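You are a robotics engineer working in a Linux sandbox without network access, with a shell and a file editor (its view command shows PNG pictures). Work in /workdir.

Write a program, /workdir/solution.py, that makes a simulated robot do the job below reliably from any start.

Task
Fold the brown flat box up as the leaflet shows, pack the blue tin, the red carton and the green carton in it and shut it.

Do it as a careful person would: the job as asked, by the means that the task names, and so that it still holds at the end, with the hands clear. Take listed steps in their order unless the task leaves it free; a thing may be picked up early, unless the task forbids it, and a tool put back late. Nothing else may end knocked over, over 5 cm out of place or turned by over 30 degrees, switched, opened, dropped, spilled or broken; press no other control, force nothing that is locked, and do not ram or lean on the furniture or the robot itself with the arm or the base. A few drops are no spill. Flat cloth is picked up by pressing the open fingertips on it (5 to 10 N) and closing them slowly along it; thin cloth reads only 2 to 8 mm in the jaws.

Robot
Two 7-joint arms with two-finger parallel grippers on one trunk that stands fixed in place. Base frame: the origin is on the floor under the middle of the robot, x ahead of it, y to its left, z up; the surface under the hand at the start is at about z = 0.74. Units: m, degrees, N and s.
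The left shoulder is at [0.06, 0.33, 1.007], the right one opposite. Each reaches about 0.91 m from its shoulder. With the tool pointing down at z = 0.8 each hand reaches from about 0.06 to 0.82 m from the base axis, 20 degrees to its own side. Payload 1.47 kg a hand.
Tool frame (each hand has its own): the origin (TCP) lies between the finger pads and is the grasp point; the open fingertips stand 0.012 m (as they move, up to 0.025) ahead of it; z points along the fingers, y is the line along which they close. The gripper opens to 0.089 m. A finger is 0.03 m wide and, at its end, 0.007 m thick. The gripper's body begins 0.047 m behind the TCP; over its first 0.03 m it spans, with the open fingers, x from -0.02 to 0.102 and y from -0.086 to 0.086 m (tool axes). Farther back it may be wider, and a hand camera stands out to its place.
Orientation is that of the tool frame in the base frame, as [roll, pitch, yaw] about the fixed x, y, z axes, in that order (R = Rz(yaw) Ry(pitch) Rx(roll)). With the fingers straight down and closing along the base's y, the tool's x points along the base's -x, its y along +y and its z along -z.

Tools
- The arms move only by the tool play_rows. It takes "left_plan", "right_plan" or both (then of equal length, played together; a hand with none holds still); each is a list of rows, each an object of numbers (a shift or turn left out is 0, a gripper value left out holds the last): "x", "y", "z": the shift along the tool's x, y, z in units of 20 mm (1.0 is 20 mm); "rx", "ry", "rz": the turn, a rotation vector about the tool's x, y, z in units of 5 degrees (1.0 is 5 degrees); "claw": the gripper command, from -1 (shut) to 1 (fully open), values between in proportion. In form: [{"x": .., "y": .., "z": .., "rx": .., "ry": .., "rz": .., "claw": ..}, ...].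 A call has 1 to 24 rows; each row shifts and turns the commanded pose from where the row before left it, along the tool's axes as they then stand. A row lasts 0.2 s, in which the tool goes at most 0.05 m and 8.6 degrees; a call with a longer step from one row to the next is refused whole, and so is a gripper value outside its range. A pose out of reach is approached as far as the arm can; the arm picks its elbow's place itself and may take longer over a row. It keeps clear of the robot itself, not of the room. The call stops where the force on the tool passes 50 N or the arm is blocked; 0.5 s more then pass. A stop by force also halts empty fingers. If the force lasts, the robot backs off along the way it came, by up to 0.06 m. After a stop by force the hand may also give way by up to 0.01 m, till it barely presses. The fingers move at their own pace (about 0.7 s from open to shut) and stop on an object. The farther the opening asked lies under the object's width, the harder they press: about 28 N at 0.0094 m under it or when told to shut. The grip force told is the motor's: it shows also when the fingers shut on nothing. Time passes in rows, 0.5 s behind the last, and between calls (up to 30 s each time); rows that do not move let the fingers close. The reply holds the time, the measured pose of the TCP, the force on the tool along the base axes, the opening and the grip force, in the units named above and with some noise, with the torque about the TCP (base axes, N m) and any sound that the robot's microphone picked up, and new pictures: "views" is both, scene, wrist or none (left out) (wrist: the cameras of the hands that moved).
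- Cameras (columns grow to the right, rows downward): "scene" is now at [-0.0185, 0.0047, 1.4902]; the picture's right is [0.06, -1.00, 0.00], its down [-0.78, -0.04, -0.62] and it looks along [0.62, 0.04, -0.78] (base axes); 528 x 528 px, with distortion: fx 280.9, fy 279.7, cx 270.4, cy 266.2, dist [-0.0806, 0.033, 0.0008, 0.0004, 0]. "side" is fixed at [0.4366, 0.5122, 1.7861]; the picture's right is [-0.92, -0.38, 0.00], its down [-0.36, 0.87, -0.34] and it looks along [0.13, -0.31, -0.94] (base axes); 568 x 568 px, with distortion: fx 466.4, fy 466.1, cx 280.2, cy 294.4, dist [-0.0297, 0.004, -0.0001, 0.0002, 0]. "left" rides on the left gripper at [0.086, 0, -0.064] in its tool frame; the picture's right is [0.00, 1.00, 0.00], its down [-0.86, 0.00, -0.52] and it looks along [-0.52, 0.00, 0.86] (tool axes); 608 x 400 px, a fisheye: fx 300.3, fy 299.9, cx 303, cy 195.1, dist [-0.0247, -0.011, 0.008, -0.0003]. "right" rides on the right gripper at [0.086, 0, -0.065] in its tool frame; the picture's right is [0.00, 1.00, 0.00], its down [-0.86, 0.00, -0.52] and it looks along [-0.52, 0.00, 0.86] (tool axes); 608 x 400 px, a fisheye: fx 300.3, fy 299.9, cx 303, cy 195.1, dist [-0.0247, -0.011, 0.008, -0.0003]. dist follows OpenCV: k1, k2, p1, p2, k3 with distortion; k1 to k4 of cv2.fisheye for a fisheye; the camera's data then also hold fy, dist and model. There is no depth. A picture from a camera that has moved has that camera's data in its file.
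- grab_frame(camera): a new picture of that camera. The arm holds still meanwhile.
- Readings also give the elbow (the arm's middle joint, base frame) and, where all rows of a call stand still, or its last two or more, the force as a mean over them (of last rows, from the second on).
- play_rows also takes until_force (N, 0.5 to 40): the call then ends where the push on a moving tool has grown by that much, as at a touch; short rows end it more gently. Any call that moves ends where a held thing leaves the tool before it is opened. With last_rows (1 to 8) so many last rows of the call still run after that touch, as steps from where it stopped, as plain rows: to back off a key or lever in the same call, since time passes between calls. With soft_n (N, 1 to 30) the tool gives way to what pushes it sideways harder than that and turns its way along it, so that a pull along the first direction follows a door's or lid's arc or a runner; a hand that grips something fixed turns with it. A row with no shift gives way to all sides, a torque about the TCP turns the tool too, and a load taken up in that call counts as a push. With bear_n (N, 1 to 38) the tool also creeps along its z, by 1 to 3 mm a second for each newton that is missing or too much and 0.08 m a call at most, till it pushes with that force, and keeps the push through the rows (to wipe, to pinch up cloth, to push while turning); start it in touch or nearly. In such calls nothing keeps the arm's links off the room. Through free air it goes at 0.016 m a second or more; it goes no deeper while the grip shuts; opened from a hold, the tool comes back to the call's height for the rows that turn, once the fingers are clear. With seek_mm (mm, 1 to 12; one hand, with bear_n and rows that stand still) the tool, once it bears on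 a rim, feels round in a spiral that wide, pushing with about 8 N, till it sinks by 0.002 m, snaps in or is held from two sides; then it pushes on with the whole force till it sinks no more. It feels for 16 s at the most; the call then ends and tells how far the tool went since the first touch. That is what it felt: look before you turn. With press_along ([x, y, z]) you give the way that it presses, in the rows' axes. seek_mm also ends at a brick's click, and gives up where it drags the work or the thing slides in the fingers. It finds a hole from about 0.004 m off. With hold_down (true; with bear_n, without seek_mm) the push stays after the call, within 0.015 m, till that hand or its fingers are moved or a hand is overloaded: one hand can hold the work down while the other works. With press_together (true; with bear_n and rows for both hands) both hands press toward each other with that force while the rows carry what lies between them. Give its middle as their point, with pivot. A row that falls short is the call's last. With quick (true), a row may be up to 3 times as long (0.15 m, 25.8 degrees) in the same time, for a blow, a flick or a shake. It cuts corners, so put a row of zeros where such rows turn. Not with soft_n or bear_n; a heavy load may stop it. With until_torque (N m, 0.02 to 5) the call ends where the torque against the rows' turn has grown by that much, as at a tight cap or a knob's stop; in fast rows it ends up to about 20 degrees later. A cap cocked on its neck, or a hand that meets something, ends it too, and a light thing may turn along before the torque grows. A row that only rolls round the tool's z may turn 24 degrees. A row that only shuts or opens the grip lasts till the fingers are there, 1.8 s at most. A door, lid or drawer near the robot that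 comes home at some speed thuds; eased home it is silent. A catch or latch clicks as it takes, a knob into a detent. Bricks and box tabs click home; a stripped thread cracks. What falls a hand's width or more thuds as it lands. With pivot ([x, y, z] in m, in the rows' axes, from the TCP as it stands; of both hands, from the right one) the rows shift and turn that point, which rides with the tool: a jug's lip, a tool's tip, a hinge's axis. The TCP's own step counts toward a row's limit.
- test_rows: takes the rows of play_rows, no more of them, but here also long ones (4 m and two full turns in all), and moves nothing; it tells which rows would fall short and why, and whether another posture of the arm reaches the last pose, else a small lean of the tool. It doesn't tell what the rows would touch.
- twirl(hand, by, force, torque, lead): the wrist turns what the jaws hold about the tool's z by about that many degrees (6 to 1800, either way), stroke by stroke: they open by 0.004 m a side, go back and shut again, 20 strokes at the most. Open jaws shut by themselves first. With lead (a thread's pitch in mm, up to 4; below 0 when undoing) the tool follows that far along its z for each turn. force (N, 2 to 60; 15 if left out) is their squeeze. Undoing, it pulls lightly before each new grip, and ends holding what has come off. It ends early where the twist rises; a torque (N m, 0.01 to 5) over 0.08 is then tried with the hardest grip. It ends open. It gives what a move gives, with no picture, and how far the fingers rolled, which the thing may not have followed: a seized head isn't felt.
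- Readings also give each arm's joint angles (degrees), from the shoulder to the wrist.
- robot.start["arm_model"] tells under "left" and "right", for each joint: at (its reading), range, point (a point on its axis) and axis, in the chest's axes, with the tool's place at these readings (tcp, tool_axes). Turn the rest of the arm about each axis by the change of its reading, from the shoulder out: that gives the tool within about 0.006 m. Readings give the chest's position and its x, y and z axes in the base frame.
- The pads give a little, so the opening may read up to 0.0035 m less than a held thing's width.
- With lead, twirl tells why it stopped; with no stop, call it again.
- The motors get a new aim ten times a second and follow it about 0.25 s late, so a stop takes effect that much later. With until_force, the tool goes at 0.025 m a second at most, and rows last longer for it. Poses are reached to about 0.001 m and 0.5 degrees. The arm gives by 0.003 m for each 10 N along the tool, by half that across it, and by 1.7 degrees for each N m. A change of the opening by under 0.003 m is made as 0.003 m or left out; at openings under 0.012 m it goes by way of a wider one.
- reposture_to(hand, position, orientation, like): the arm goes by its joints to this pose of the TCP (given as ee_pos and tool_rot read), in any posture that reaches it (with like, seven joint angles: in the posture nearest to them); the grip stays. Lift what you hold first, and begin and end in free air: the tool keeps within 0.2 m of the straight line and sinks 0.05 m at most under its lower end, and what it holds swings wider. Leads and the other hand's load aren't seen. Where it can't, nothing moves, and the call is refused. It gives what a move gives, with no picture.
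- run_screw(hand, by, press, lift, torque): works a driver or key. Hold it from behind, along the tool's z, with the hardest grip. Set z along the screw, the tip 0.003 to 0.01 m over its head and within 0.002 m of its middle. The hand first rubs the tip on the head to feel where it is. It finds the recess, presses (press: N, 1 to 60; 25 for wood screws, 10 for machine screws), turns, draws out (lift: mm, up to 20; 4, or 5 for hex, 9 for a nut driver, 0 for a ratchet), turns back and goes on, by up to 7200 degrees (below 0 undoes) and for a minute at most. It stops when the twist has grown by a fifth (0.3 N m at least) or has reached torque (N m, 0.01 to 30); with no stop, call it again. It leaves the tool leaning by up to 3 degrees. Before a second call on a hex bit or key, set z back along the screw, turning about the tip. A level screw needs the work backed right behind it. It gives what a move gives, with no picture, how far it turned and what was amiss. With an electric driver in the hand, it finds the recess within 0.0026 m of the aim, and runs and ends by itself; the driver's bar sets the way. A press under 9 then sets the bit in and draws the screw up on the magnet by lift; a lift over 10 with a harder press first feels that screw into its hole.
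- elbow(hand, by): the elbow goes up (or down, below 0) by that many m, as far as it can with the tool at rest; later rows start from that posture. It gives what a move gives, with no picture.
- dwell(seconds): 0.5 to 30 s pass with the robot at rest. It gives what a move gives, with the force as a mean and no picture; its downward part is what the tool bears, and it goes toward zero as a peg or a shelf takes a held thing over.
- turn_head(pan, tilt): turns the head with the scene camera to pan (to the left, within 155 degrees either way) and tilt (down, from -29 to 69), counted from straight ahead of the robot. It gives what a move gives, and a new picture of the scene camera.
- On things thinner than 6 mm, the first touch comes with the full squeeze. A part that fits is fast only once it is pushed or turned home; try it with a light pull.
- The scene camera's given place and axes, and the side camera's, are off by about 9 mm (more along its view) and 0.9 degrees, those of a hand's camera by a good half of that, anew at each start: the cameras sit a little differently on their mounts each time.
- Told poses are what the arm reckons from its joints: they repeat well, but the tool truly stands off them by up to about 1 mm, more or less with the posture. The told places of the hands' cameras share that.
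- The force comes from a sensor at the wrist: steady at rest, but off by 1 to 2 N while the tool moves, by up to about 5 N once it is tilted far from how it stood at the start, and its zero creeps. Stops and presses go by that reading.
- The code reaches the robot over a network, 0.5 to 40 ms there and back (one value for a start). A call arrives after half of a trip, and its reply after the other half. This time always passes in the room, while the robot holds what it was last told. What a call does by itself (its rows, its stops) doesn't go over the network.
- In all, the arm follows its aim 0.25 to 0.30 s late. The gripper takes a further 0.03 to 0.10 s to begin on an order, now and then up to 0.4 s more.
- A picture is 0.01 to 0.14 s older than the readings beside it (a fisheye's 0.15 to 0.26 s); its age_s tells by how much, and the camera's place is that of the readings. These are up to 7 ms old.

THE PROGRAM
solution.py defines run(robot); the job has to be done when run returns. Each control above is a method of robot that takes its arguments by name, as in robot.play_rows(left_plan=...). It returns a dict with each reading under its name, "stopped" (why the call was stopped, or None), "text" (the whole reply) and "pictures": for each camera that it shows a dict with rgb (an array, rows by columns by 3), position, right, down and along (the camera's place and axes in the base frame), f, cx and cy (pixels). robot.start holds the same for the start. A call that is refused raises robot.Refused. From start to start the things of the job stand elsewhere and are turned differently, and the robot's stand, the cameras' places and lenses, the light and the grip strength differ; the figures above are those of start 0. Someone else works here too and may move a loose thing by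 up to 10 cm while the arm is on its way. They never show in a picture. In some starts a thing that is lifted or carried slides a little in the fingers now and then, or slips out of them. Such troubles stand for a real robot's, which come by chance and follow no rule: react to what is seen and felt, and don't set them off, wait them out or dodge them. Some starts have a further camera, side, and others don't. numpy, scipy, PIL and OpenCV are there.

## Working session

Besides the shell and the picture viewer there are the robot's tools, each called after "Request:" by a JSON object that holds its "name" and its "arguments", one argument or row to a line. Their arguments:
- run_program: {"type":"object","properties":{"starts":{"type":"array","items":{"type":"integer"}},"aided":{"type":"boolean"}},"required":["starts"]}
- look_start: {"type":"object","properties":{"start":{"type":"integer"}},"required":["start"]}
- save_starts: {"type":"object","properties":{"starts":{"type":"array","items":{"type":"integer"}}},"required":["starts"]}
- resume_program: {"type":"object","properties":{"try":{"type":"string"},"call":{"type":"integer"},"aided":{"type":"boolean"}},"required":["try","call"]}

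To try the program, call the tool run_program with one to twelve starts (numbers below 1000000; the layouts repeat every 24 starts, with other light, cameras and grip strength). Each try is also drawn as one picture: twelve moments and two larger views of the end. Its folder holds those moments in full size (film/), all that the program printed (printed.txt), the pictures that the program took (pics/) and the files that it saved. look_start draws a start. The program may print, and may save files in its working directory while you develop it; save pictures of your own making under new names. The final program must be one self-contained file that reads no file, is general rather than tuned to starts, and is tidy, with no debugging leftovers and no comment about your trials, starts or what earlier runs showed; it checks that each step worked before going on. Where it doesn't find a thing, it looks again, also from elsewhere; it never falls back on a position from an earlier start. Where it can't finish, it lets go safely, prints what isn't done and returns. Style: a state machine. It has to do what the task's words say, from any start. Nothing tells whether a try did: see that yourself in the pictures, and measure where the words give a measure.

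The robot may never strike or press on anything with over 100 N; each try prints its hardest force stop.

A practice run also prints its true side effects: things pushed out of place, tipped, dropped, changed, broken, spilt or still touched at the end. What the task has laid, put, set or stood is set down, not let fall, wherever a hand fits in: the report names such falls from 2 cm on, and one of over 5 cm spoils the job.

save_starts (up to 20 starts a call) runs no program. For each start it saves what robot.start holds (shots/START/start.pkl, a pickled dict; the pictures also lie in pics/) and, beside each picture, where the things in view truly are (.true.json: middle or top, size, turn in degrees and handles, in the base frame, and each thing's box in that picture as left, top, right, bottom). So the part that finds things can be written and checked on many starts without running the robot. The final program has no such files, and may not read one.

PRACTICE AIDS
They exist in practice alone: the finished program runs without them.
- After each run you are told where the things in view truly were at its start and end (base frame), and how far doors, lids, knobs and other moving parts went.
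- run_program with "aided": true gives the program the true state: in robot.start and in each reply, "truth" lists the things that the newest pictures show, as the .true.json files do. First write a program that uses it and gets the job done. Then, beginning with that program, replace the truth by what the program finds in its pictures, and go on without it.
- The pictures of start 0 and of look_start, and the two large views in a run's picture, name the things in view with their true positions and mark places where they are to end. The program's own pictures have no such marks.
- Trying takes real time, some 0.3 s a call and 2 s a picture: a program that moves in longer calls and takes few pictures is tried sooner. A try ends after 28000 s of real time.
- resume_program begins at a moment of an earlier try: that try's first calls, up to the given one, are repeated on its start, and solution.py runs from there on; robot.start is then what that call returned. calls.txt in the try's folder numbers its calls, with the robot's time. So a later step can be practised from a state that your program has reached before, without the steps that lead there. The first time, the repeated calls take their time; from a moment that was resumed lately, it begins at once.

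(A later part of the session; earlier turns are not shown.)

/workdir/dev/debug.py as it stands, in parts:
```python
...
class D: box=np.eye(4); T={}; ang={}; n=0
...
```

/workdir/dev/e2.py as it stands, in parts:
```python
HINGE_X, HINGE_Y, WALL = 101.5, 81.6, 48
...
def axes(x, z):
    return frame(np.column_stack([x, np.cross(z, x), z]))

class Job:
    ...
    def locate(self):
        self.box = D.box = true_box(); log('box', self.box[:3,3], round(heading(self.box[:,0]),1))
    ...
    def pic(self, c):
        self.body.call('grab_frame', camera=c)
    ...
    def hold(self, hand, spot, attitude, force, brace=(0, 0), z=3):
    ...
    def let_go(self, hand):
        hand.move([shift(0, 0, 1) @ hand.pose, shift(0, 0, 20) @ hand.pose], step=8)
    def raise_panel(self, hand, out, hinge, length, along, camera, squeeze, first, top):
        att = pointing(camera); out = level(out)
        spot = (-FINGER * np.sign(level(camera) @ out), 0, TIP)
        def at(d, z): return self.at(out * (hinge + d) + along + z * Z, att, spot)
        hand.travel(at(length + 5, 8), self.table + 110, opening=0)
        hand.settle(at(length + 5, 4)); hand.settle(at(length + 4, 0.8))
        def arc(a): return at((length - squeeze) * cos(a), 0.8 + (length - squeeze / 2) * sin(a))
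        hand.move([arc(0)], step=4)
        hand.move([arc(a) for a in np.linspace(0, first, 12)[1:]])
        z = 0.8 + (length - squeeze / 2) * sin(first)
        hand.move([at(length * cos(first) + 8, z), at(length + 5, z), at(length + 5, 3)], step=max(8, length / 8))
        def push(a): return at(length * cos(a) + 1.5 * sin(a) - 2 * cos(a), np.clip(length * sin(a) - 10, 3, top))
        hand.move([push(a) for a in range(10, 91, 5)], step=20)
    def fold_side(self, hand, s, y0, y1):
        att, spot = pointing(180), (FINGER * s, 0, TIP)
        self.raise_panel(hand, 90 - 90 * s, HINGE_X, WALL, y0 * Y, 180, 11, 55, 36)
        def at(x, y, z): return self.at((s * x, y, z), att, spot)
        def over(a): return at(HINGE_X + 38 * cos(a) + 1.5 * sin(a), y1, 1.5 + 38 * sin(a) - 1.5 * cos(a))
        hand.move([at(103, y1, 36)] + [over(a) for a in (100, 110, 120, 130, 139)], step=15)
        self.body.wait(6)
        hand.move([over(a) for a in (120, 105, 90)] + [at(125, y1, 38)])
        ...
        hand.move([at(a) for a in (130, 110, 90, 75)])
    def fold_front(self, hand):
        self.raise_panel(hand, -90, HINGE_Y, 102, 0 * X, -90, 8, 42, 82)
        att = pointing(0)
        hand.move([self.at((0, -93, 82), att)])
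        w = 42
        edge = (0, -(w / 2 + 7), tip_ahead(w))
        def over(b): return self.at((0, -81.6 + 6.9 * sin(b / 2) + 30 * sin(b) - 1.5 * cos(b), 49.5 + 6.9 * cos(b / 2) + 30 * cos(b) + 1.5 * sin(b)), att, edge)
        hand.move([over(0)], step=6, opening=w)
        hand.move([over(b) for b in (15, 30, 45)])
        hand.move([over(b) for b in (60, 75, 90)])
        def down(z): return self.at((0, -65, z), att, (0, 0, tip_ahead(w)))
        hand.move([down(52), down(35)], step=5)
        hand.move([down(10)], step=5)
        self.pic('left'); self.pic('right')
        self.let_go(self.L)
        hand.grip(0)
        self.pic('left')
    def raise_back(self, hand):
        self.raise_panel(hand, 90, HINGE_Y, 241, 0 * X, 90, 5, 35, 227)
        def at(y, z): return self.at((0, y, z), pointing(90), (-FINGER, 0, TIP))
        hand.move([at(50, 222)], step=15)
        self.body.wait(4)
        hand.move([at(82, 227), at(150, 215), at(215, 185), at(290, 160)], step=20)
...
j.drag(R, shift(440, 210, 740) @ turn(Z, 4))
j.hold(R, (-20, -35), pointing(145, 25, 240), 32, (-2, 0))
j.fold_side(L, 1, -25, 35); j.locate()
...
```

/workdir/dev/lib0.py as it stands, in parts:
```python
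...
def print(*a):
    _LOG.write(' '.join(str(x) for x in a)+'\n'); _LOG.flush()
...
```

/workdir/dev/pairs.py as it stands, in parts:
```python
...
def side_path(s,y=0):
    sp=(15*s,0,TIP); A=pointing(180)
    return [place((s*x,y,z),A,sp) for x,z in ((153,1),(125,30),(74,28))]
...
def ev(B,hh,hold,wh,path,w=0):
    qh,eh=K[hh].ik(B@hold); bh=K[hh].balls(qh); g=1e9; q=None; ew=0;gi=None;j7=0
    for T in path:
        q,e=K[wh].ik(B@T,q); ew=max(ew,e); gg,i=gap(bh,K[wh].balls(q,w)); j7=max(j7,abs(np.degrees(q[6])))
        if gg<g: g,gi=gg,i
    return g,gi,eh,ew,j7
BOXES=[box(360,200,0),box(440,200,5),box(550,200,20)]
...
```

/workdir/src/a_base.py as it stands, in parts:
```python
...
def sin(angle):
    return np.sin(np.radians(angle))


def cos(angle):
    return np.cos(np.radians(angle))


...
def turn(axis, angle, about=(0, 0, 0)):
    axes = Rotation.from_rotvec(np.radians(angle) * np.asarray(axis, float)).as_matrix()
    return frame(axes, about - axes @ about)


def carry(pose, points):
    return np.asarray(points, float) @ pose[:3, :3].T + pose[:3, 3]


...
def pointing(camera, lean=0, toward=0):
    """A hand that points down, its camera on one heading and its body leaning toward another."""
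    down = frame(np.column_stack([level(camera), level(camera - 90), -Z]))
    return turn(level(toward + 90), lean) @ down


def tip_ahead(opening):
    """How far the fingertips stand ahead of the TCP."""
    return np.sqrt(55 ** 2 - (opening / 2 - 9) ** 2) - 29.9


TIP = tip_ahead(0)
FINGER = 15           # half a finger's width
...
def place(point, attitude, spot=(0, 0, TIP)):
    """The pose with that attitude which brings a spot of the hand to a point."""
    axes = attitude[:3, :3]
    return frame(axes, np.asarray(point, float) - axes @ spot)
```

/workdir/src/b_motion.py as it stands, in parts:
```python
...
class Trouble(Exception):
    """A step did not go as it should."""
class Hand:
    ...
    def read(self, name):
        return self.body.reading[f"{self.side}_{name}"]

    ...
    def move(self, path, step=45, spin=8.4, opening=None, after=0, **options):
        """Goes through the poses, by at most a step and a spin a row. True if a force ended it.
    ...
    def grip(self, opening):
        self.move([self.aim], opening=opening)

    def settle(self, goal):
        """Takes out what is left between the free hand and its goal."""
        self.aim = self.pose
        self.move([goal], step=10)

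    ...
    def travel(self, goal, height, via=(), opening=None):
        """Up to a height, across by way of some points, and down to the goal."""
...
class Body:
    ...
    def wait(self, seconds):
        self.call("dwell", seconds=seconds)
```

```bash
cd /workdir && ./L
```

```text
## /workdir/runs/014_start16
box [440.1 210.1 740. ] 4.1
== step 3 j.hold(R, (-20, -35), pointing(145, 25, 
1 travel/hold t51 R[-19.4 -34.4 15.1] F[-0.1 0.1 0. ]   | box[-0.1 -0.1] -0.1
2 hold/<module> t52 R[-19.4 -34.4  6.3] F[0.1 -0.  1. ] TOUCH  | box[-0.   0.5] 0.1
3 hold/<module> t54 R[-19.2 -34.2  4.7] F[-4.2 -4.8 15.5]   | box[0.4 0.5] -0.1
4 hold/<module> t55 R[-19. -33.9  4.4] F[-6.7 -6.6 26.1]   | box[0.8 0.9] -0.1
5 hold/<module> t55 R[-19. -33.8  4.4] F[-4.1 -3. 27.6]   | box[0.8 0.9] -0.1
6 hold/<module> t56 R[-19.1 -33.9  4.2] F[-4. -0.9 29.4]   | box[0.8 0.9] -0.1
== step 4 j.fold_side(L, 1, -25, 35); j.locate()
7 travel/raise_pa t62 L[169.7 -25.1 84.8] F[0. 0.4 0. ] r[-19. -33.9  4.2] F[-3.8 -0.7 29.3]   | box[0.8 0.9] -0.1
8 travel/raise_pa t63 L[168.7 -24.7  6.8] F[-0.1 -0.1 0. ] r[-19. -34.  4.2] F[-3.6 -0.8 29.2]   | box[0.8 0.9] -0.1
9 settle/raise_pa t63 L[169.6 -25.  3.8] F[0. 0.1 0.2] r[-19. -33.9  4.2] F[-3.8 -1. 29.5]   | box[0.8 0.9] -0.1
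10 settle/raise_pa t64 L[168.1 -25.3  1.2] F[0. 0. 0.1] r[-19. -33.9  4.2] F[-3.6 -0.8 29.3]   | box[0.8 0.9] -0.1
11 raise_/fold_sid t66 L[154.8 -25.8  3.1] F[1.5 0.2 2.5] r[-19. -33.9  4.2] F[-3.6 -0.8 29.2]   | box[1.  0.8] -0.1
12 raise_/fold_sid t68 L[137.8 -25.6 35.8] F[-0.2 -0.2 0. ] r[-18.9 -33.9  4.2] F[-3.6 -0.9 29.3]   | box[1.  0.8] -0.1
13 raise_/fold_sid t71 L[169.8 -25.9  3.8] F[-0.1 0.1 0.3] r[-18.9 -33.9  4.2] F[-3.8 -1. 29.6]   | box[1.  0.8] -0.1
14 raise_/fold_sid t75 L[118.5 -25.6 36. ] F[0. 0. 0.1] r[-18.9 -33.8  4.2] F[-3.3 -0.7 29. ]   | box[1.  0.8] -0.1
15 fold_s/<module> t77 L[88.6 34.6 27.3] F[0. 0. 0.1] r[-18.9 -33.8  4.2] F[-3.7 -0.9 29.4]   | box[1.  0.8] -0.1
16 fold_s/<module> t84 l[88.9 34.7 27.3] F[-0.3 -0.1 0.1] r[-18.8 -33.8  4.2] F[-3.4 -0.8 29.2]   | box[1.  0.8] -0.1
17 fold_s/<module> t85 L[140.5 34.8 38. ] F[-0.2 0.  0. ] r[-18.8 -33.8  4.2] F[-3.3 -0.5 28.9]   | box[1.  0.8] -0.1
box [441. 211. 740.] 4.1
== step 5 j.fold_ear(L, 1, -1, pointing(90, 15, 20
18 travel/fold_ear t90 L[135.4 -59.7 65.5] F[-0.3 -0.1 -0.4] r[-19.6 -34.7  4.2] F[-2.8 -0.3 28.6]   | box[-0.  0.] 0.0
19 travel/fold_ear t94 L[133.1 -109.5  23.6] F[-0.9 0.9 -0.2] r[-19.6 -34.7  4.2] F[-3.5 -0.8 29.4]   | box[-0.  0.] 0.0
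20 fold_e/<module> t97 L[76.6 -65.2 23.7] F[-0.3 -0.1 0.1] r[-19.6 -34.7  4.2] F[-3.3 -0.7 29.2]   | box[-0.  0.] 0.0
21 fold_e/<module> t103 l[76.5 -65.1 23.7] F[-0.3 0.1 0.1] r[-19.5 -34.7  4.2] F[-3. -0.5 29. ]   | box[-0.  0.] 0.0
22 fold_e/<module> t105 L[79.4 -104.3  24. ] F[-0.3 0.  0.2] r[-19.5 -34.7  4.2] F[-3.1 -0.4 29.1]   | box[-0.  0.] 0.0
23 travel/fold_ear t107 L[133.7 107.  23.7] F[-0.2 0.1 0.1] r[-19.5 -34.7  4.2] F[-3.1 -0.5 28.8]   | box[-0.  0.] 0.0
24 fold_e/<module> t110 L[75.7 63.2 23.9] F[-0.2 0.1 -0.1] r[-19.5 -34.7  4.2] F[-2.8 -0.3 28.6]   | box[0.  0.4] 0.2
25 fold_e/<module> t116 l[75.6 63.4 23.7] F[-0.1 0.1 0.1] r[-19.3 -34.6  4.3] F[-2.8 -0.4 28.9]   | box[0.  0.4] 0.2
26 fold_e/<module> t118 L[79.7 102.1 23.3] F[-0.1 -0.1 0.2] r[-19.3 -34.6  4.3] F[-2.8 -0.4 28.7]   | box[0.  0.4] 0.2
27 travel/fold_ear t120 L[-142.1 106.4  23.9] F[-0.4 -0.2 0.1] r[-19.3 -34.6  4.3] F[-2.5 -0.6 28.7]   | box[0.  0.4] 0.2
28 fold_e/<module> t123 L[-83.3 63.1 24.6] F[0.6 -0.  0.3] r[-9.7 -45.4  4.3] F[4.2 -11.6 30. ]   | LS=65 LBE=160 box[ 12.  -12.3] -2.7
29 fold_e/<module> t130 l[-83.5 63.  24.8] F[0.1 0.7 0.3] r[-10. -44.8  4.3] F[4.3 -10.6 29.6]   | box[ 11.8 -11.9] -2.4
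30 fold_e/<module> t131 L[-88.1 102.  24. ] F[-0.3 0.  0. ] r[-9.9 -44.5  4.3] F[3.9 -11.1 30.1]   | LBE=94 box[ 11.6 -11.9] -2.4
== step 6 j.park(L, (0, 160, 120), 60); j.let_go(R
31 travel/park t133 L[0.8 160.5 120.2] F[-0.3 -0.1 0. ] r[-10. -44.3  4.3] F[4.3 -10.4 29.6]   | box[ 11.4 -11.4] -2.7
32 let_go/<module> t135 R[-10.2 -45.  23.8] F[0.  0. -0.1]   | box[ 11.  -11.6] -2.7
33 travel/park t140 R[-100.6 -170.1 119. ] F[0.1 0.2 -0.2]   | box[ 11.1 -11.7] -2.8
box [452.9 200.1 740. ] 1.3
== step 7 j.hold(L, (0, 45), pointing(-30, 25, 90)
34 travel/hold t144 L[-0.9 43.8 15.4] F[-0.1 0.2 0. ]   | box[-0.1  0.1] 0.1
35 hold/<module> t145 L[0.1 44.2 7.7] F[-0.2 0.  1.1] TOUCH  | box[-0.1  0.1] 0.1
36 hold/<module> t146 L[0.3 44.1 6.4] F[-5.1 2.9 19.5]   | box[-0.1  0.1] 0.1
37 hold/<module> t147 L[0.4 44.1 6.4] F[-1.7 0.6 25.4]   | box[-0.1  0.1] 0.1
== step 8 j.fold_ear(R, -1, -1, pointing(-90)); j.
38 travel/fold_ear t150 l[0.4 44.2 6.4] F[-1.3 0.8 25.2] R[-137.4 -108.2  24.1] F[0.1 0.4 -0.4]   | box[-0.1 -0.1] -0.1
39 fold_e/<module> t153 l[0.4 44.1 6.4] F[-1.3 0.7 25.3] R[-79.7 -64.  23.7] F[0.6 -0.5 0.3]   | LS=77 LFE=148 box[-0.1 -0.1] -0.1
40 fold_e/<module> t160 l[0.4 44.1 6.4] F[-1.4 0.8 25.5] r[-79.7 -64.3 24. ] F[0.7 -0.4 0.3]   | LS=76 box[-0.1 -0.1] -0.1
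41 fold_e/<module> t161 l[0.4 44.1 6.4] F[-1.6 1. 25.6] R[-83.5 -103.7  23.5] F[0.1 0.1 0.1]   | LFE=86 box[-0.1 -0.1] -0.1
box [452.8 200.  740. ] 1.2
== step 9 j.fold_front(R)
42 travel/raise_pa t163 l[0.4 44.2 6.4] F[-1.4 0.7 25.3] R[ 0.6 -203.2  8.3] F[0.1 -0. -0.6]   | box[0. 0.] 0.0
43 settle/raise_pa t164 l[0.4 44.2 6.4] F[-1.4 0.7 25.4] R[-0.5 -203.3  4.3] F[0.2 -0. -0.1]   | box[0. 0.] 0.0
44 settle/raise_pa t165 l[0.4 44.2 6.4] F[-1.6 0.8 25.6] R[ 0.6 -202.5  0.7] F[-0. -0.1 0.1]   | box[0. 0.] 0.0
45 raise_/fold_fro t166 l[0.4 44.2 6.4] F[-1.3 1. 25.2] R[ 0.3 -196.9  0.5] F[-1.6 -8.7 3.6]   | box[ 0.2 -0. ] 0.0
46 raise_/fold_fro t169 l[0.5 44.3 6.4] F[-1.4 1.1 25.2] R[ 0.4 -170.1  66.4] F[-1. -6.3 2.3]   | FW=30 WT=13 IW=12 box[0.2 0.4] 0.2
47 raise_/fold_fro t171 l[0.5 44.3 6.4] F[-1.7 0.9 25.4] R[-0. -203.7  2.3] F[0.1 -0.  0. ]   | FW=7 WT=-1 IW=-0 box[0.2 0.4] 0.2
48 raise_/fold_fro t175 l[0.5 44.4 6.4] F[-1.5 1. 25.6] R[0.6 -98.5 82.1] F[0.5 -1.8 1. ]   | LFE=88 FW=85 WT=7 IW=6 box[0.4 0.4] 0.2
49 fold_f/<module> t178 l[0.5 44.4 6.4] F[-1.5 1. 25.4] R[1.2 -93.4 82. ] F[-0.1 -1.  0.6]   | LFE=89 FW=89 WT=4 IW=3 box[0.4 0.4] 0.2
50 fold_f/<module> t179 l[0.5 44.4 6.4] F[-1.3 1. 25.3] R[ 0.7 -111.  86.7] F[-0.4 -0.8 -0.2] w42.0   | FW=90 WT=5 IW=4 box[0.4 0.4] 0.2
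51 fold_f/<module> t180 l[0.5 44.4 6.4] F[-1.4 1.1 25.2] R[1.5 -86.6 80. ] F[-0.4 -1.8 2.3] w42.0   | LS=70 LFE=134 FW=101 WT=11 IW=9 box[0.4 0.4] 0.2
52 fold_f/<module> t182 l[0.5 44.4 6.4] F[-1.3 0.9 25.2] R[2.6 -72.  62.3] F[0.2 -0.5 7.3] w42.7   | LS=68 LFE=150 FW=106 WT=25 IW=13 box[0.4 0.4] 0.2
53 fold_f/<module> t184 l[0.5 44.4 6.4] F[-1.3 1. 25.3] R[2. -59.9 42.7] F[0.7 2.6 7.7] w45.1   | LS=64 LFE=146 FW=107 WT=48 box[0.4 0.4] 0.2
54 fold_f/<module> t185 l[0.5 44.3 6.4] F[-1.1 0.9 24.9] R[1.6 -59.7 21.8] F[-1.5 0.8 13.3] w48.6   | LFE=144 FW=106 WT=50 IW=10 box[0.4 0.4] 0.2
55 fold_f/<module> t185 pic left   | box[0.4 0.4] 0.2
56 fold_f/<module> t185 pic right   | box[0.4 0.4] 0.2
57 let_go/fold_fro t187 L[0.2 45.1 26.7] F[-0.1 0.1 0. ] r[1.6 -59.7 21.5] F[-1.6 0.5 13.2] w48.6   | box[0.4 0.4] 0.2
58 grip/fold_fro t188 R[2.6 -62.8 20.5] F[-4.4 -4.3 16.3] w38.1   | LFE=149 WT=59 box[1.5 2.6] 0.2
59 fold_f/<module> t188 pic left   | box[1.5 2.6] 0.2
== step 10 j.park(L, (0, 260, 120), 60); j.locate()
60 travel/park t192 L[0.2 260.8 119.4] F[-0.3 0.1 -0.1] r[2.8 -63.3 20.6] F[-3. -4.4 16.1] w37.4   | FW=104 WT=60 box[1.7 2.8] -0.1
box [454.4 202.8 740. ] 1.1
61 <modul/run t194 R[-5.9 -106.2  14.5] F[0.4 0.6 1. ] w33.9 stopped in row 4 (right hand): the held thing left the tool; the commanded pose is now the measured one  | LS=66 LFE=147 FW=71 WT=101 box[ -6.1 -17. ] -0.8
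TROUBLE Trouble('the right hand was stopped: stopped in row 4 (right hand): the held thing left the tool; the commanded pose is now the measured one') [62.5, -25.4, -78.1, 135.7, -30.9, 54.1, 66.2] [53.6, 34.4, -7.0, 102.2, 6.5, 43.3, 42.7]
{'LS': 65.5, 'LFE': 147.2, 'LBE': 93.5, 'FW': 71.0, 'WT': 101.0, 'IW': 9.8} 450
```

```bash
cd /workdir
python3 - <<'E'
s=open('dev/e2.py').read()
s=s.replace('''        hand.travel(at(length + 5, 8), self.table + 110, opening=0)
        hand.settle(at(length + 5, 4)); hand.settle(at(length + 4, 0.8))
        def arc(a): return at((length - squeeze) * cos(a), 0.8 + (length - squeeze / 2) * sin(a))
        hand.move([arc(0)], step=4)
        hand.move([arc(a) for a in np.linspace(0, first, 12)[1:]])
''','''        hand.travel(at(length + 5, 6), self.table + 110, opening=0)
        hand.aim = hand.pose
        hand.move([at(length + 5, -3)], step=3, until_force=2)
        z0 = hand.aim[2, 3] - TIP - self.table
        def arc(a): return at((length - squeeze) * cos(a), z0 + (length - squeeze / 2) * sin(a))
        hand.move([arc(0)], step=4)
        hand.move([arc(a) for a in np.linspace(0, first, 12)[1:]])
''')
a=s.index("    def fold_front(self, hand):"); b=s.index("    def raise_back(")
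s=s[:a]+'''    def need(self, **k):
        for n, (lo, hi) in k.items():
            if not lo <= D.ang.get(n, 0) <= hi: raise Trouble(f'{n} is {D.ang.get(n, 0)}')
    def raise_front(self, hand):
        self.raise_panel(hand, -90, HINGE_Y, 102, 0 * X, -90, 8, 42, 82)
        def at(y, z): return self.at((0, y, z), pointing(-90), (-FINGER, 0, TIP))
        hand.move([at(-120, 82), at(-175, 90)], step=15)
        self.need(FW=(30, 60))
    def bend_front(self, hand):
        def at(f, b, back=0):
            p = turn(-X, f, (0, -HINGE_Y, 1.5)) @ turn(-X, b / 2, (0, -129.5, 1.5)) @ turn(-X, b / 2, (0, -136.4, 1.5))
            return self.box @ p @ place((0, -156 - back, 1.5), axes(X, Y))
        hand.travel(at(40, 0, 40), self.table + 110, opening=50)
        hand.move([at(40, 0)], step=15)
        hand.grip(0)
        hand.move([at(40 - b * 0.2, b) for b in range(8, 51, 7)])
        hand.move([at(40 - b * 0.2, b) for b in range(58, 101, 7)])
        self.body.wait(5)
        hand.move([at(20 + (100 - b) * 0.3, b) for b in range(92, 59, -8)])
        hand.grip(30)
        hand.move([at(32, 60, 45)], step=15)
    def roll_front(self, hand):
        w = 42
        def at(y, z, lean): return self.at((0, y, z), pointing(0, lean, -90), (0, w / 2, tip_ahead(w)))
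        hand.travel(at(-180, 22, 40), self.table + 100, opening=w)
        hand.move([at(-130, 22, 40), at(-110, 33, 40)], step=6)
        hand.move([at(-84, 36, 40)], step=5)
        hand.move([at(-84, 33, 20)], spin=5)
        hand.move([at(-84, 30, 0)], spin=5)
        hand.move([at(-84, 10, 0)], step=5)
        self.pic('left')
        self.let_go(self.L)
        hand.grip(0)
        self.pic('left')
        self.need(IW=(70, 110))
'''+s[b:]
s=s.replace("j.fold_front(R)\n","j.raise_front(R)\nj.bend_front(R)\nj.roll_front(R)\n")
s=s.replace("j.hold(R, (-20, -35), pointing(145, 25, 240), 32, (-2, 0))","j.hold(R, (-20, -30), pointing(-85, 20, 250), 32, (-2, 0))")
s=s.replace("j.fold_side(L, 1, -25, 35); j.locate()","j.fold_side(L, 1, -25, 35); j.locate(); j.need(RS=(70, 90))")
open('dev/e2.py','w').write(s)
E
./B e2; cd dev; python3 - <<'E'
from pairs import *
def ear2(s,e,A):
    out=[]
    for a in (0,60,100,154):
        d=np.array([-s*sin(a),e*cos(a),0]); n=np.array([s*cos(a),e*sin(a),0])
        out.append(place(np.array([s*107,e*78,40])+33*d+19*n,A,(0,0,TIP-16)))
    return out
A=pointing(90,15,20)
for B in BOXES:
  for H in (place((-20,-30,3),pointing(-85,20,250)),place((-25,-25,3),pointing(-85,20,230))):
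    print([np.round(ev(B,'R',H,'L',p)[0]) for p in (side_path(1,-25)[:2],side_path(1,35)[2:],ear2(1,-1,A),ear2(1,1,A),ear2(-1,1,A))],carry(H,(86,0,-68)),ev(B,'R',H,'L',ear2(1,1,A))[2])
E
```

```text
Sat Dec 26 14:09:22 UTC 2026
[np.float64(23.0), np.float64(47.0), np.float64(28.0), np.float64(95.0), np.float64(59.0)] [ -21.7 -140.9   63.1] 0.007708323378780184
[np.float64(32.0), np.float64(40.0), np.float64(42.0), np.float64(95.0), np.float64(46.0)] [ -35.5 -132.1   69. ] 0.01522022556816078
[np.float64(23.0), np.float64(47.0), np.float64(28.0), np.float64(95.0), np.float64(59.0)] [ -21.7 -140.9   63.1] 0.008660748374776147
[np.float64(32.0), np.float64(40.0), np.float64(42.0), np.float64(95.0), np.float64(46.0)] [ -35.5 -132.1   69. ] 0.004551543632531496
[np.float64(23.0), np.float64(47.0), np.float64(28.0), np.float64(95.0), np.float64(59.0)] [ -21.7 -140.9   63.1] 0.009559247281447322
[np.float64(32.0), np.float64(40.0), np.float64(42.0), np.float64(95.0), np.float64(46.0)] [ -35.5 -132.1   69. ] 0.006888056639723079
```

```bash
cd /workdir && ls -la . src dev runs && cat B L
```

```text
.:
total 84
drwxr-xr-x  9 agent agent  4096 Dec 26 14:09 .
drwxr-xr-x 22 root  root   4096 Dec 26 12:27 ..
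-rwxr-xr-x  1 agent agent   151 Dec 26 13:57 B
-rwxr-xr-x  1 agent agent   349 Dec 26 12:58 L
drwxr-xr-x  2 agent agent  4096 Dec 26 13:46 dev
-rw-r--r--  1 agent agent   701 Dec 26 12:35 mont.py
drwxr-xr-x  2 agent agent  4096 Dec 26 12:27 pics
drwxr-xr-x 16 agent agent  4096 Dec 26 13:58 runs
drwxr-xr-x 26 agent agent  4096 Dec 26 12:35 shots
-rw-r--r--  1 agent agent 22409 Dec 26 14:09 solution.py
drwxr-xr-x  2 agent agent  4096 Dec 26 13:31 src
drwxr-xr-x  3 agent agent  4096 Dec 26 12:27 start0
drwxr-xr-x  2 agent agent  4096 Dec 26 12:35 v
-rw-r--r--  1 agent agent   990 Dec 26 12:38 vis.py

dev:
total 100
drwxr-xr-x 2 agent agent  4096 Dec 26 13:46 .
drwxr-xr-x 9 agent agent  4096 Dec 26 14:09 ..
-rw-r--r-- 1 agent agent  2902 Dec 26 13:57 debug.py
-rw-r--r-- 1 agent agent  5641 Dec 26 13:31 e1.py
-rw-r--r-- 1 agent agent 11574 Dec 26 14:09 e2.py
-rw-r--r-- 1 agent agent  2974 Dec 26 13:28 kin.py
-rw-r--r-- 1 agent agent   692 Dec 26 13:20 layouts.py
-rw-r--r-- 1 agent agent  4532 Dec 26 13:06 lib0.py
-rw-r--r-- 1 agent agent   802 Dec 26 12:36 p1.py
-rw-r--r-- 1 agent agent  1401 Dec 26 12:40 p2.py
-rw-r--r-- 1 agent agent   871 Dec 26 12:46 p3.py
-rw-r--r-- 1 agent agent  1262 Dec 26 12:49 p4.py
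-rw-r--r-- 1 agent agent   968 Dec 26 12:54 p5.py
-rw-r--r-- 1 agent agent  1016 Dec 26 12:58 p6.py
-rw-r--r-- 1 agent agent  1226 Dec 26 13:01 p7.py
-rw-r--r-- 1 agent agent  1093 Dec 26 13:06 p8.py
-rw-r--r-- 1 agent agent  2071 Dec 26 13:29 pairs.py
-rw-r--r-- 1 agent agent   983 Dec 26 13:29 pairs2.py
-rw-r--r-- 1 agent agent   863 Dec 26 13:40 pairs3.py
-rw-r--r-- 1 agent agent  1447 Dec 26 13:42 pairs4.py
-rw-r--r-- 1 agent agent  1466 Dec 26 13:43 pairs5.py

runs:
total 64
drwxr-xr-x 16 agent agent 4096 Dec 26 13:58 .
drwxr-xr-x  9 agent agent 4096 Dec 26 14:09 ..
drwxr-xr-x  4 agent agent 4096 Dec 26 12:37 003_start17
drwxr-xr-x  4 agent agent 4096 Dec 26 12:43 004_start16
drwxr-xr-x  4 agent agent 4096 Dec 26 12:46 005_start16
drwxr-xr-x  4 agent agent 4096 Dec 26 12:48 006_start16
drwxr-xr-x  4 agent agent 4096 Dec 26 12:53 007_start16
drwxr-xr-x  4 agent agent 4096 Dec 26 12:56 008_start16
drwxr-xr-x  4 agent agent 4096 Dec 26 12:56 008_start17
drwxr-xr-x  4 agent agent 4096 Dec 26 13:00 009_start16
drwxr-xr-x  4 agent agent 4096 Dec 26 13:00 009_start17
drwxr-xr-x  4 agent agent 4096 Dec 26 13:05 010_start16
drwxr-xr-x  3 agent agent 4096 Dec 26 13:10 011_start16
drwxr-xr-x  4 agent agent 4096 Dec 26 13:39 012_start16
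drwxr-xr-x  4 agent agent 4096 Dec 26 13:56 013_start16
drwxr-xr-x  4 agent agent 4096 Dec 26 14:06 014_start16

src:
total 20
drwxr-xr-x 2 agent agent 4096 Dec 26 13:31 .
drwxr-xr-x 9 agent agent 4096 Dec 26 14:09 ..
-rw-r--r-- 1 agent agent 2261 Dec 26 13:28 a_base.py
-rw-r--r-- 1 agent agent 5672 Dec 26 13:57 b_motion.py
#!/bin/bash
cd /workdir; cat src/a_base.py src/b_motion.py dev/debug.py dev/$1.py > solution.py && python3 -c "import solution" && rm -f log.txt; date
#!/bin/bash
# show the logs of the newest run (all its starts); args: run prefix (or -), grep pattern
N=$1; if [ -z "$N" ] || [ "$N" = - ]; then N=$(ls /workdir/runs | tail -1 | cut -d_ -f1); fi
for D in /workdir/runs/${N}*; do [ -d $D ] || continue; echo "## $D"; F=$(find $D -name log.txt); [ -n "$F" ] && grep -E "${2:-.}" $F | cut -c1-250; done
```

```bash
cd /workdir && cat src/a_base.py src/b_motion.py dev/debug.py
```

```text
"""Folds a flat mailer box, packs three goods in it and shuts it.

Lengths are in mm, angles in degrees and forces in N. Poses are 4 x 4 matrices.
The box's own frame has its origin on the table under the middle of the floor
panel, y toward the lid and x toward the side that lies far from the robot.
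"""
import cv2
import numpy as np
from scipy.spatial.transform import Rotation

X, Y, Z = np.eye(3)


# ---------------------------------------------------------------- geometry

def sin(angle):
    return np.sin(np.radians(angle))


def cos(angle):
    return np.cos(np.radians(angle))


def wrap(angle):
    return (angle + 180) % 360 - 180


def heading(vector):
    return np.degrees(np.arctan2(vector[1], vector[0]))


def level(angle):
    """The level unit vector with that heading."""
    return np.array([cos(angle), sin(angle), 0.0])


def frame(axes=np.eye(3), origin=(0, 0, 0)):
    pose = np.eye(4)
    pose[:3, :3], pose[:3, 3] = axes, origin
    return pose


def shift(*vector):
    return frame(origin=np.ravel(vector))


def turn(axis, angle, about=(0, 0, 0)):
    axes = Rotation.from_rotvec(np.radians(angle) * np.asarray(axis, float)).as_matrix()
    return frame(axes, about - axes @ about)


def carry(pose, points):
    return np.asarray(points, float) @ pose[:3, :3].T + pose[:3, 3]


def difference(start, end):
    """The shift and the rotation vector from one pose to another, in the first one's axes."""
    step = np.linalg.inv(start) @ end
    return step[:3, 3], np.degrees(Rotation.from_matrix(step[:3, :3]).as_rotvec())


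def pointing(camera, lean=0, toward=0):
    """A hand that points down, its camera on one heading and its body leaning toward another."""
    down = frame(np.column_stack([level(camera), level(camera - 90), -Z]))
    return turn(level(toward + 90), lean) @ down


def tip_ahead(opening):
    """How far the fingertips stand ahead of the TCP."""
    return np.sqrt(55 ** 2 - (opening / 2 - 9) ** 2) - 29.9


TIP = tip_ahead(0)
FINGER = 15           # half a finger's width
OPEN = 89


def place(point, attitude, spot=(0, 0, TIP)):
    """The pose with that attitude which brings a spot of the hand to a point."""
    axes = attitude[:3, :3]
    return frame(axes, np.asarray(point, float) - axes @ spot)


# ------------------------------------------------------------------ motion

class Trouble(Exception):
    """A step did not go as it should."""


class Hand:
    """One arm: its readings, the pose that it was last sent to, and its moves."""

    def __init__(self, body, side):
        self.body, self.side = body, side
        chest = np.array(body.reading["chest position"])
        self.shoulder = 1000 * (chest + body.reading["arm_model"][side]["point"][0])
        self.aim = self.pose

    def read(self, name):
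        return self.body.reading[f"{self.side}_{name}"]

    @property
    def pose(self):
        axes = Rotation.from_euler("xyz", self.read("tool_rot"), degrees=True).as_matrix()
        return frame(axes, 1000 * np.array(self.read("ee_pos")))

    @property
    def force(self):
        return np.array(self.read("contact_force"))

    @property
    def opening(self):
        return 1000 * self.read("grip_width")

    def rows(self, path, step, spin):
        rows, last = [], self.aim
        for goal in path:
            move, twist = difference(last, goal)
            count = max(1, int(np.ceil(max(np.linalg.norm(move) / step,
                                           np.linalg.norm(twist) / spin))))
            back = Rotation.from_rotvec(-np.radians(twist) / count).as_matrix()
            for _ in range(count):
                values = np.r_[move / count / 20, twist / count / 5]
                rows.append(dict(zip(("x", "y", "z", "rx", "ry", "rz"), values.tolist())))
                move = back @ move
            last = goal
        return rows

    def move(self, path, step=45, spin=8.4, opening=None, after=0, **options):
        """Goes through the poses, by at most a step and a spin a row. True if a force ended it.

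        The jaws set out for the opening once so many poses lie behind.
        """
        rows = self.rows(path, step, spin)
        if opening is not None:
            row = rows[len(self.rows(path[:after], step, spin))]
            row["claw"] = float(np.clip(2 * opening / OPEN - 1, -1, 1))
        for first in range(0, len(rows), 24):
            stopped = self.body.call("play_rows", **{f"{self.side}_plan": rows[first:first + 24]},
                                     **options)["stopped"]
            if stopped:
                self.aim = self.pose
                if "until_force" in options:
                    return True
                raise Trouble(f"the {self.side} hand was stopped: {stopped}")
        self.aim = path[-1]
        move, twist = difference(self.pose, self.aim)
        slack = np.linalg.norm(self.force)
        if np.linalg.norm(move) > 8 + slack or np.linalg.norm(twist) > 3 + slack / 5:
            self.aim = self.pose
            raise Trouble(f"the {self.side} hand fell short of a pose")
        return False

    def grip(self, opening):
        self.move([self.aim], opening=opening)

    def settle(self, goal):
        """Takes out what is left between the free hand and its goal."""
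        self.aim = self.pose
        self.move([goal], step=10)

    def split(self, pose):
        """A pose's lean as a rotation vector, and its camera's heading counted from the arm's."""
        tilt = np.cross(-Z, pose[:3, 2])
        tilt *= np.arctan2(np.linalg.norm(tilt), -pose[2, 2]) / max(np.linalg.norm(tilt), 1e-9)
        camera = heading(Rotation.from_rotvec(-tilt).apply(pose[:3, 0]))
        return tilt, camera, wrap(camera - heading(pose[:3, 3] - 240 * pose[:3, 2] - self.shoulder))

    def way(self, start, goal):
        """Poses from one to another that turn the wrist the way in which it doesn't wind up."""
        (tilt0, camera0, wrist0), (tilt1, camera1, wrist1) = self.split(start), self.split(goal)
        joint = self.read("joint angles")[6] * (1 if self.side == "left" else -1)
        if abs(joint) > 100:
            wrist0 = joint + wrap(wrist0 - joint)
        roll = wrist1 - wrist0 + wrap(camera1 - camera0 - wrist1 + wrist0)
        count = int(np.ceil(max(np.linalg.norm(goal[:3, 3] - start[:3, 3]) / 42, 1,
                                np.hypot(roll, np.degrees(np.linalg.norm(tilt1 - tilt0))) / 7.8)))
        path = []
        for part in np.arange(1, count + 1) / count:
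            lean = Rotation.from_rotvec(tilt0 + part * (tilt1 - tilt0)).as_matrix()
            path.append(frame(lean @ pointing(camera0 + part * roll)[:3, :3],
                              start[:3, 3] + part * (goal[:3, 3] - start[:3, 3])))
        return path

    def travel(self, goal, height, via=(), opening=None):
        """Up to a height, across by way of some points, and down to the goal."""
        self.aim = self.pose
        start, over = (shift(0, 0, max(0, height - pose[2, 3])) @ pose for pose in (self.aim, goal))
        path = self.way(start, over)
        if len(via):
            corners = np.array([start[:3, 3], *via, over[:3, 3]])
            run = np.r_[0, np.cumsum(np.linalg.norm(np.diff(corners, axis=0), axis=1))]
            for pose, along in zip(path, np.linspace(0, run[-1], len(path) + 1)[1:]):
                pose[:3, 3] = [np.interp(along, run, axis) for axis in corners.T]
        self.move([start, *path, goal], opening=opening, after=1)


class Body:
    """The robot: its two hands and its latest readings."""

    def __init__(self, robot):
        self.robot = robot
        self.reading = dict(robot.start)
        self.left, self.right = Hand(self, "left"), Hand(self, "right")

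    def call(self, name, **arguments):
        reply = getattr(self.robot, name)(**arguments)
        self.reading.update(reply)
        return reply

    def wait(self, seconds):
        self.call("dwell", seconds=seconds)


# ---- development only
import time, sys
np.set_printoptions(precision=1, suppress=True, linewidth=220)
_T0=time.time(); _LOG=open('log.txt','w')
def log(*a):
    _LOG.write(' '.join(str(x) for x in a)+'\n'); _LOG.flush()
SHORT={'left side':'LS','right side':'RS','left front ear':'LFE','right front ear':'RFE','left back ear':'LBE','right back ear':'RBE','front wall':'FW','wall top':'WT','inner wall':'IW','back wall':'BW','lid':'LID','left lid wing':'LW','right lid wing':'RW','lid flap':'FL'}
class D: box=np.eye(4); T={}; ang={}; n=0
def true_box():
    T=D.T; P=[];Q=[]
    for k,p in (('left side',(-101.5,0)),('right side',(101.5,0)),('front wall',(0,-81.6)),('back wall',(0,81.6))):
        if 'brown flat box '+k in T: P.append(p); Q.append(np.array(T['brown flat box '+k]['pivot'][:2])*1000)
    b=T['brown flat box']; P.append((0,0)); Q.append(np.array(b['centre'][:2])*1000)
    P=np.array(P,float);Q=np.array(Q); p=P-P.mean(0); q=Q-Q.mean(0)
    yaw=np.degrees(np.arctan2((p[:,0]*q[:,1]-p[:,1]*q[:,0]).sum(),(p*q).sum())) if len(P)>2 else b['yaw']
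    R=turn(Z,yaw); return shift(*(Q.mean(0)-R[:2,:2]@P.mean(0)),740)@R
def note_truth(r):
    if 'truth' not in r: return ''
    D.T={t['name']:t for t in r['truth']}; out=''
    for k,v in SHORT.items():
        t=D.T.get('brown flat box '+k)
        if t and abs(t['now']-D.ang.get(v,0))>0.9: D.ang[v]=t['now']; out+=f" {v}={t['now']:.0f}"
    if 'brown flat box' in D.T:
        d=np.linalg.inv(D.box)@true_box(); b=D.T['brown flat box']
        out+=f" box{d[:2,3]} {heading(d[:,0]):.1f}"+(f" tilt{b['tilt']}" if b['tilt'] else '')+(f" z{b['centre'][2]}" if b['centre'][2]>.7425 else '')
    return out
_call=Body.call
def _logged(self,name,**a):
    r=_call(self,name,**a); D.n+=1
    s=f"{D.n} {sys._getframe(2).f_code.co_name[:6]}/{sys._getframe(3).f_code.co_name[:8]} t{self.reading['time']:.0f}"
    if name=='grab_frame': s+=' pic '+a['camera']
    else:
        I=np.linalg.inv(D.box)
        for h in (self.left,self.right):
            F=I[:3,:3]@h.force
            if h.side+'_plan' in a or np.linalg.norm(F)>2.5 or name=='dwell':
                s+=f" {h.side[0].upper() if h.side+'_plan' in a else h.side[0]}{carry(I@h.pose,(0,0,tip_ahead(h.opening)))} F{F}"+(f" w{h.opening:.1f}" if h.opening>.8 else '')
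    extra=[l for l in r['text'].split('\n') if l and not l.startswith(('time','left_','right_','chest','head','stopped','left joints','right joints')) and name!='grab_frame']
    log(s.replace('  ',' ').replace('[ ','['),('TOUCH' if 'until_force' in a else r['stopped']) if r.get('stopped') else '',extra or '','|'+note_truth(r))
    return r
Body.call=_logged

_init=Body.__init__
def _init2(self,robot):
    robot.start.setdefault('arm_model',{'left':{'point':[[0.06,0.33,0]]},'right':{'point':[[0.06,-0.33,0]]}})
    robot.start.setdefault('chest position',[0,0,1.007])
    _init(self,robot)
Body.__init__=_init2
```

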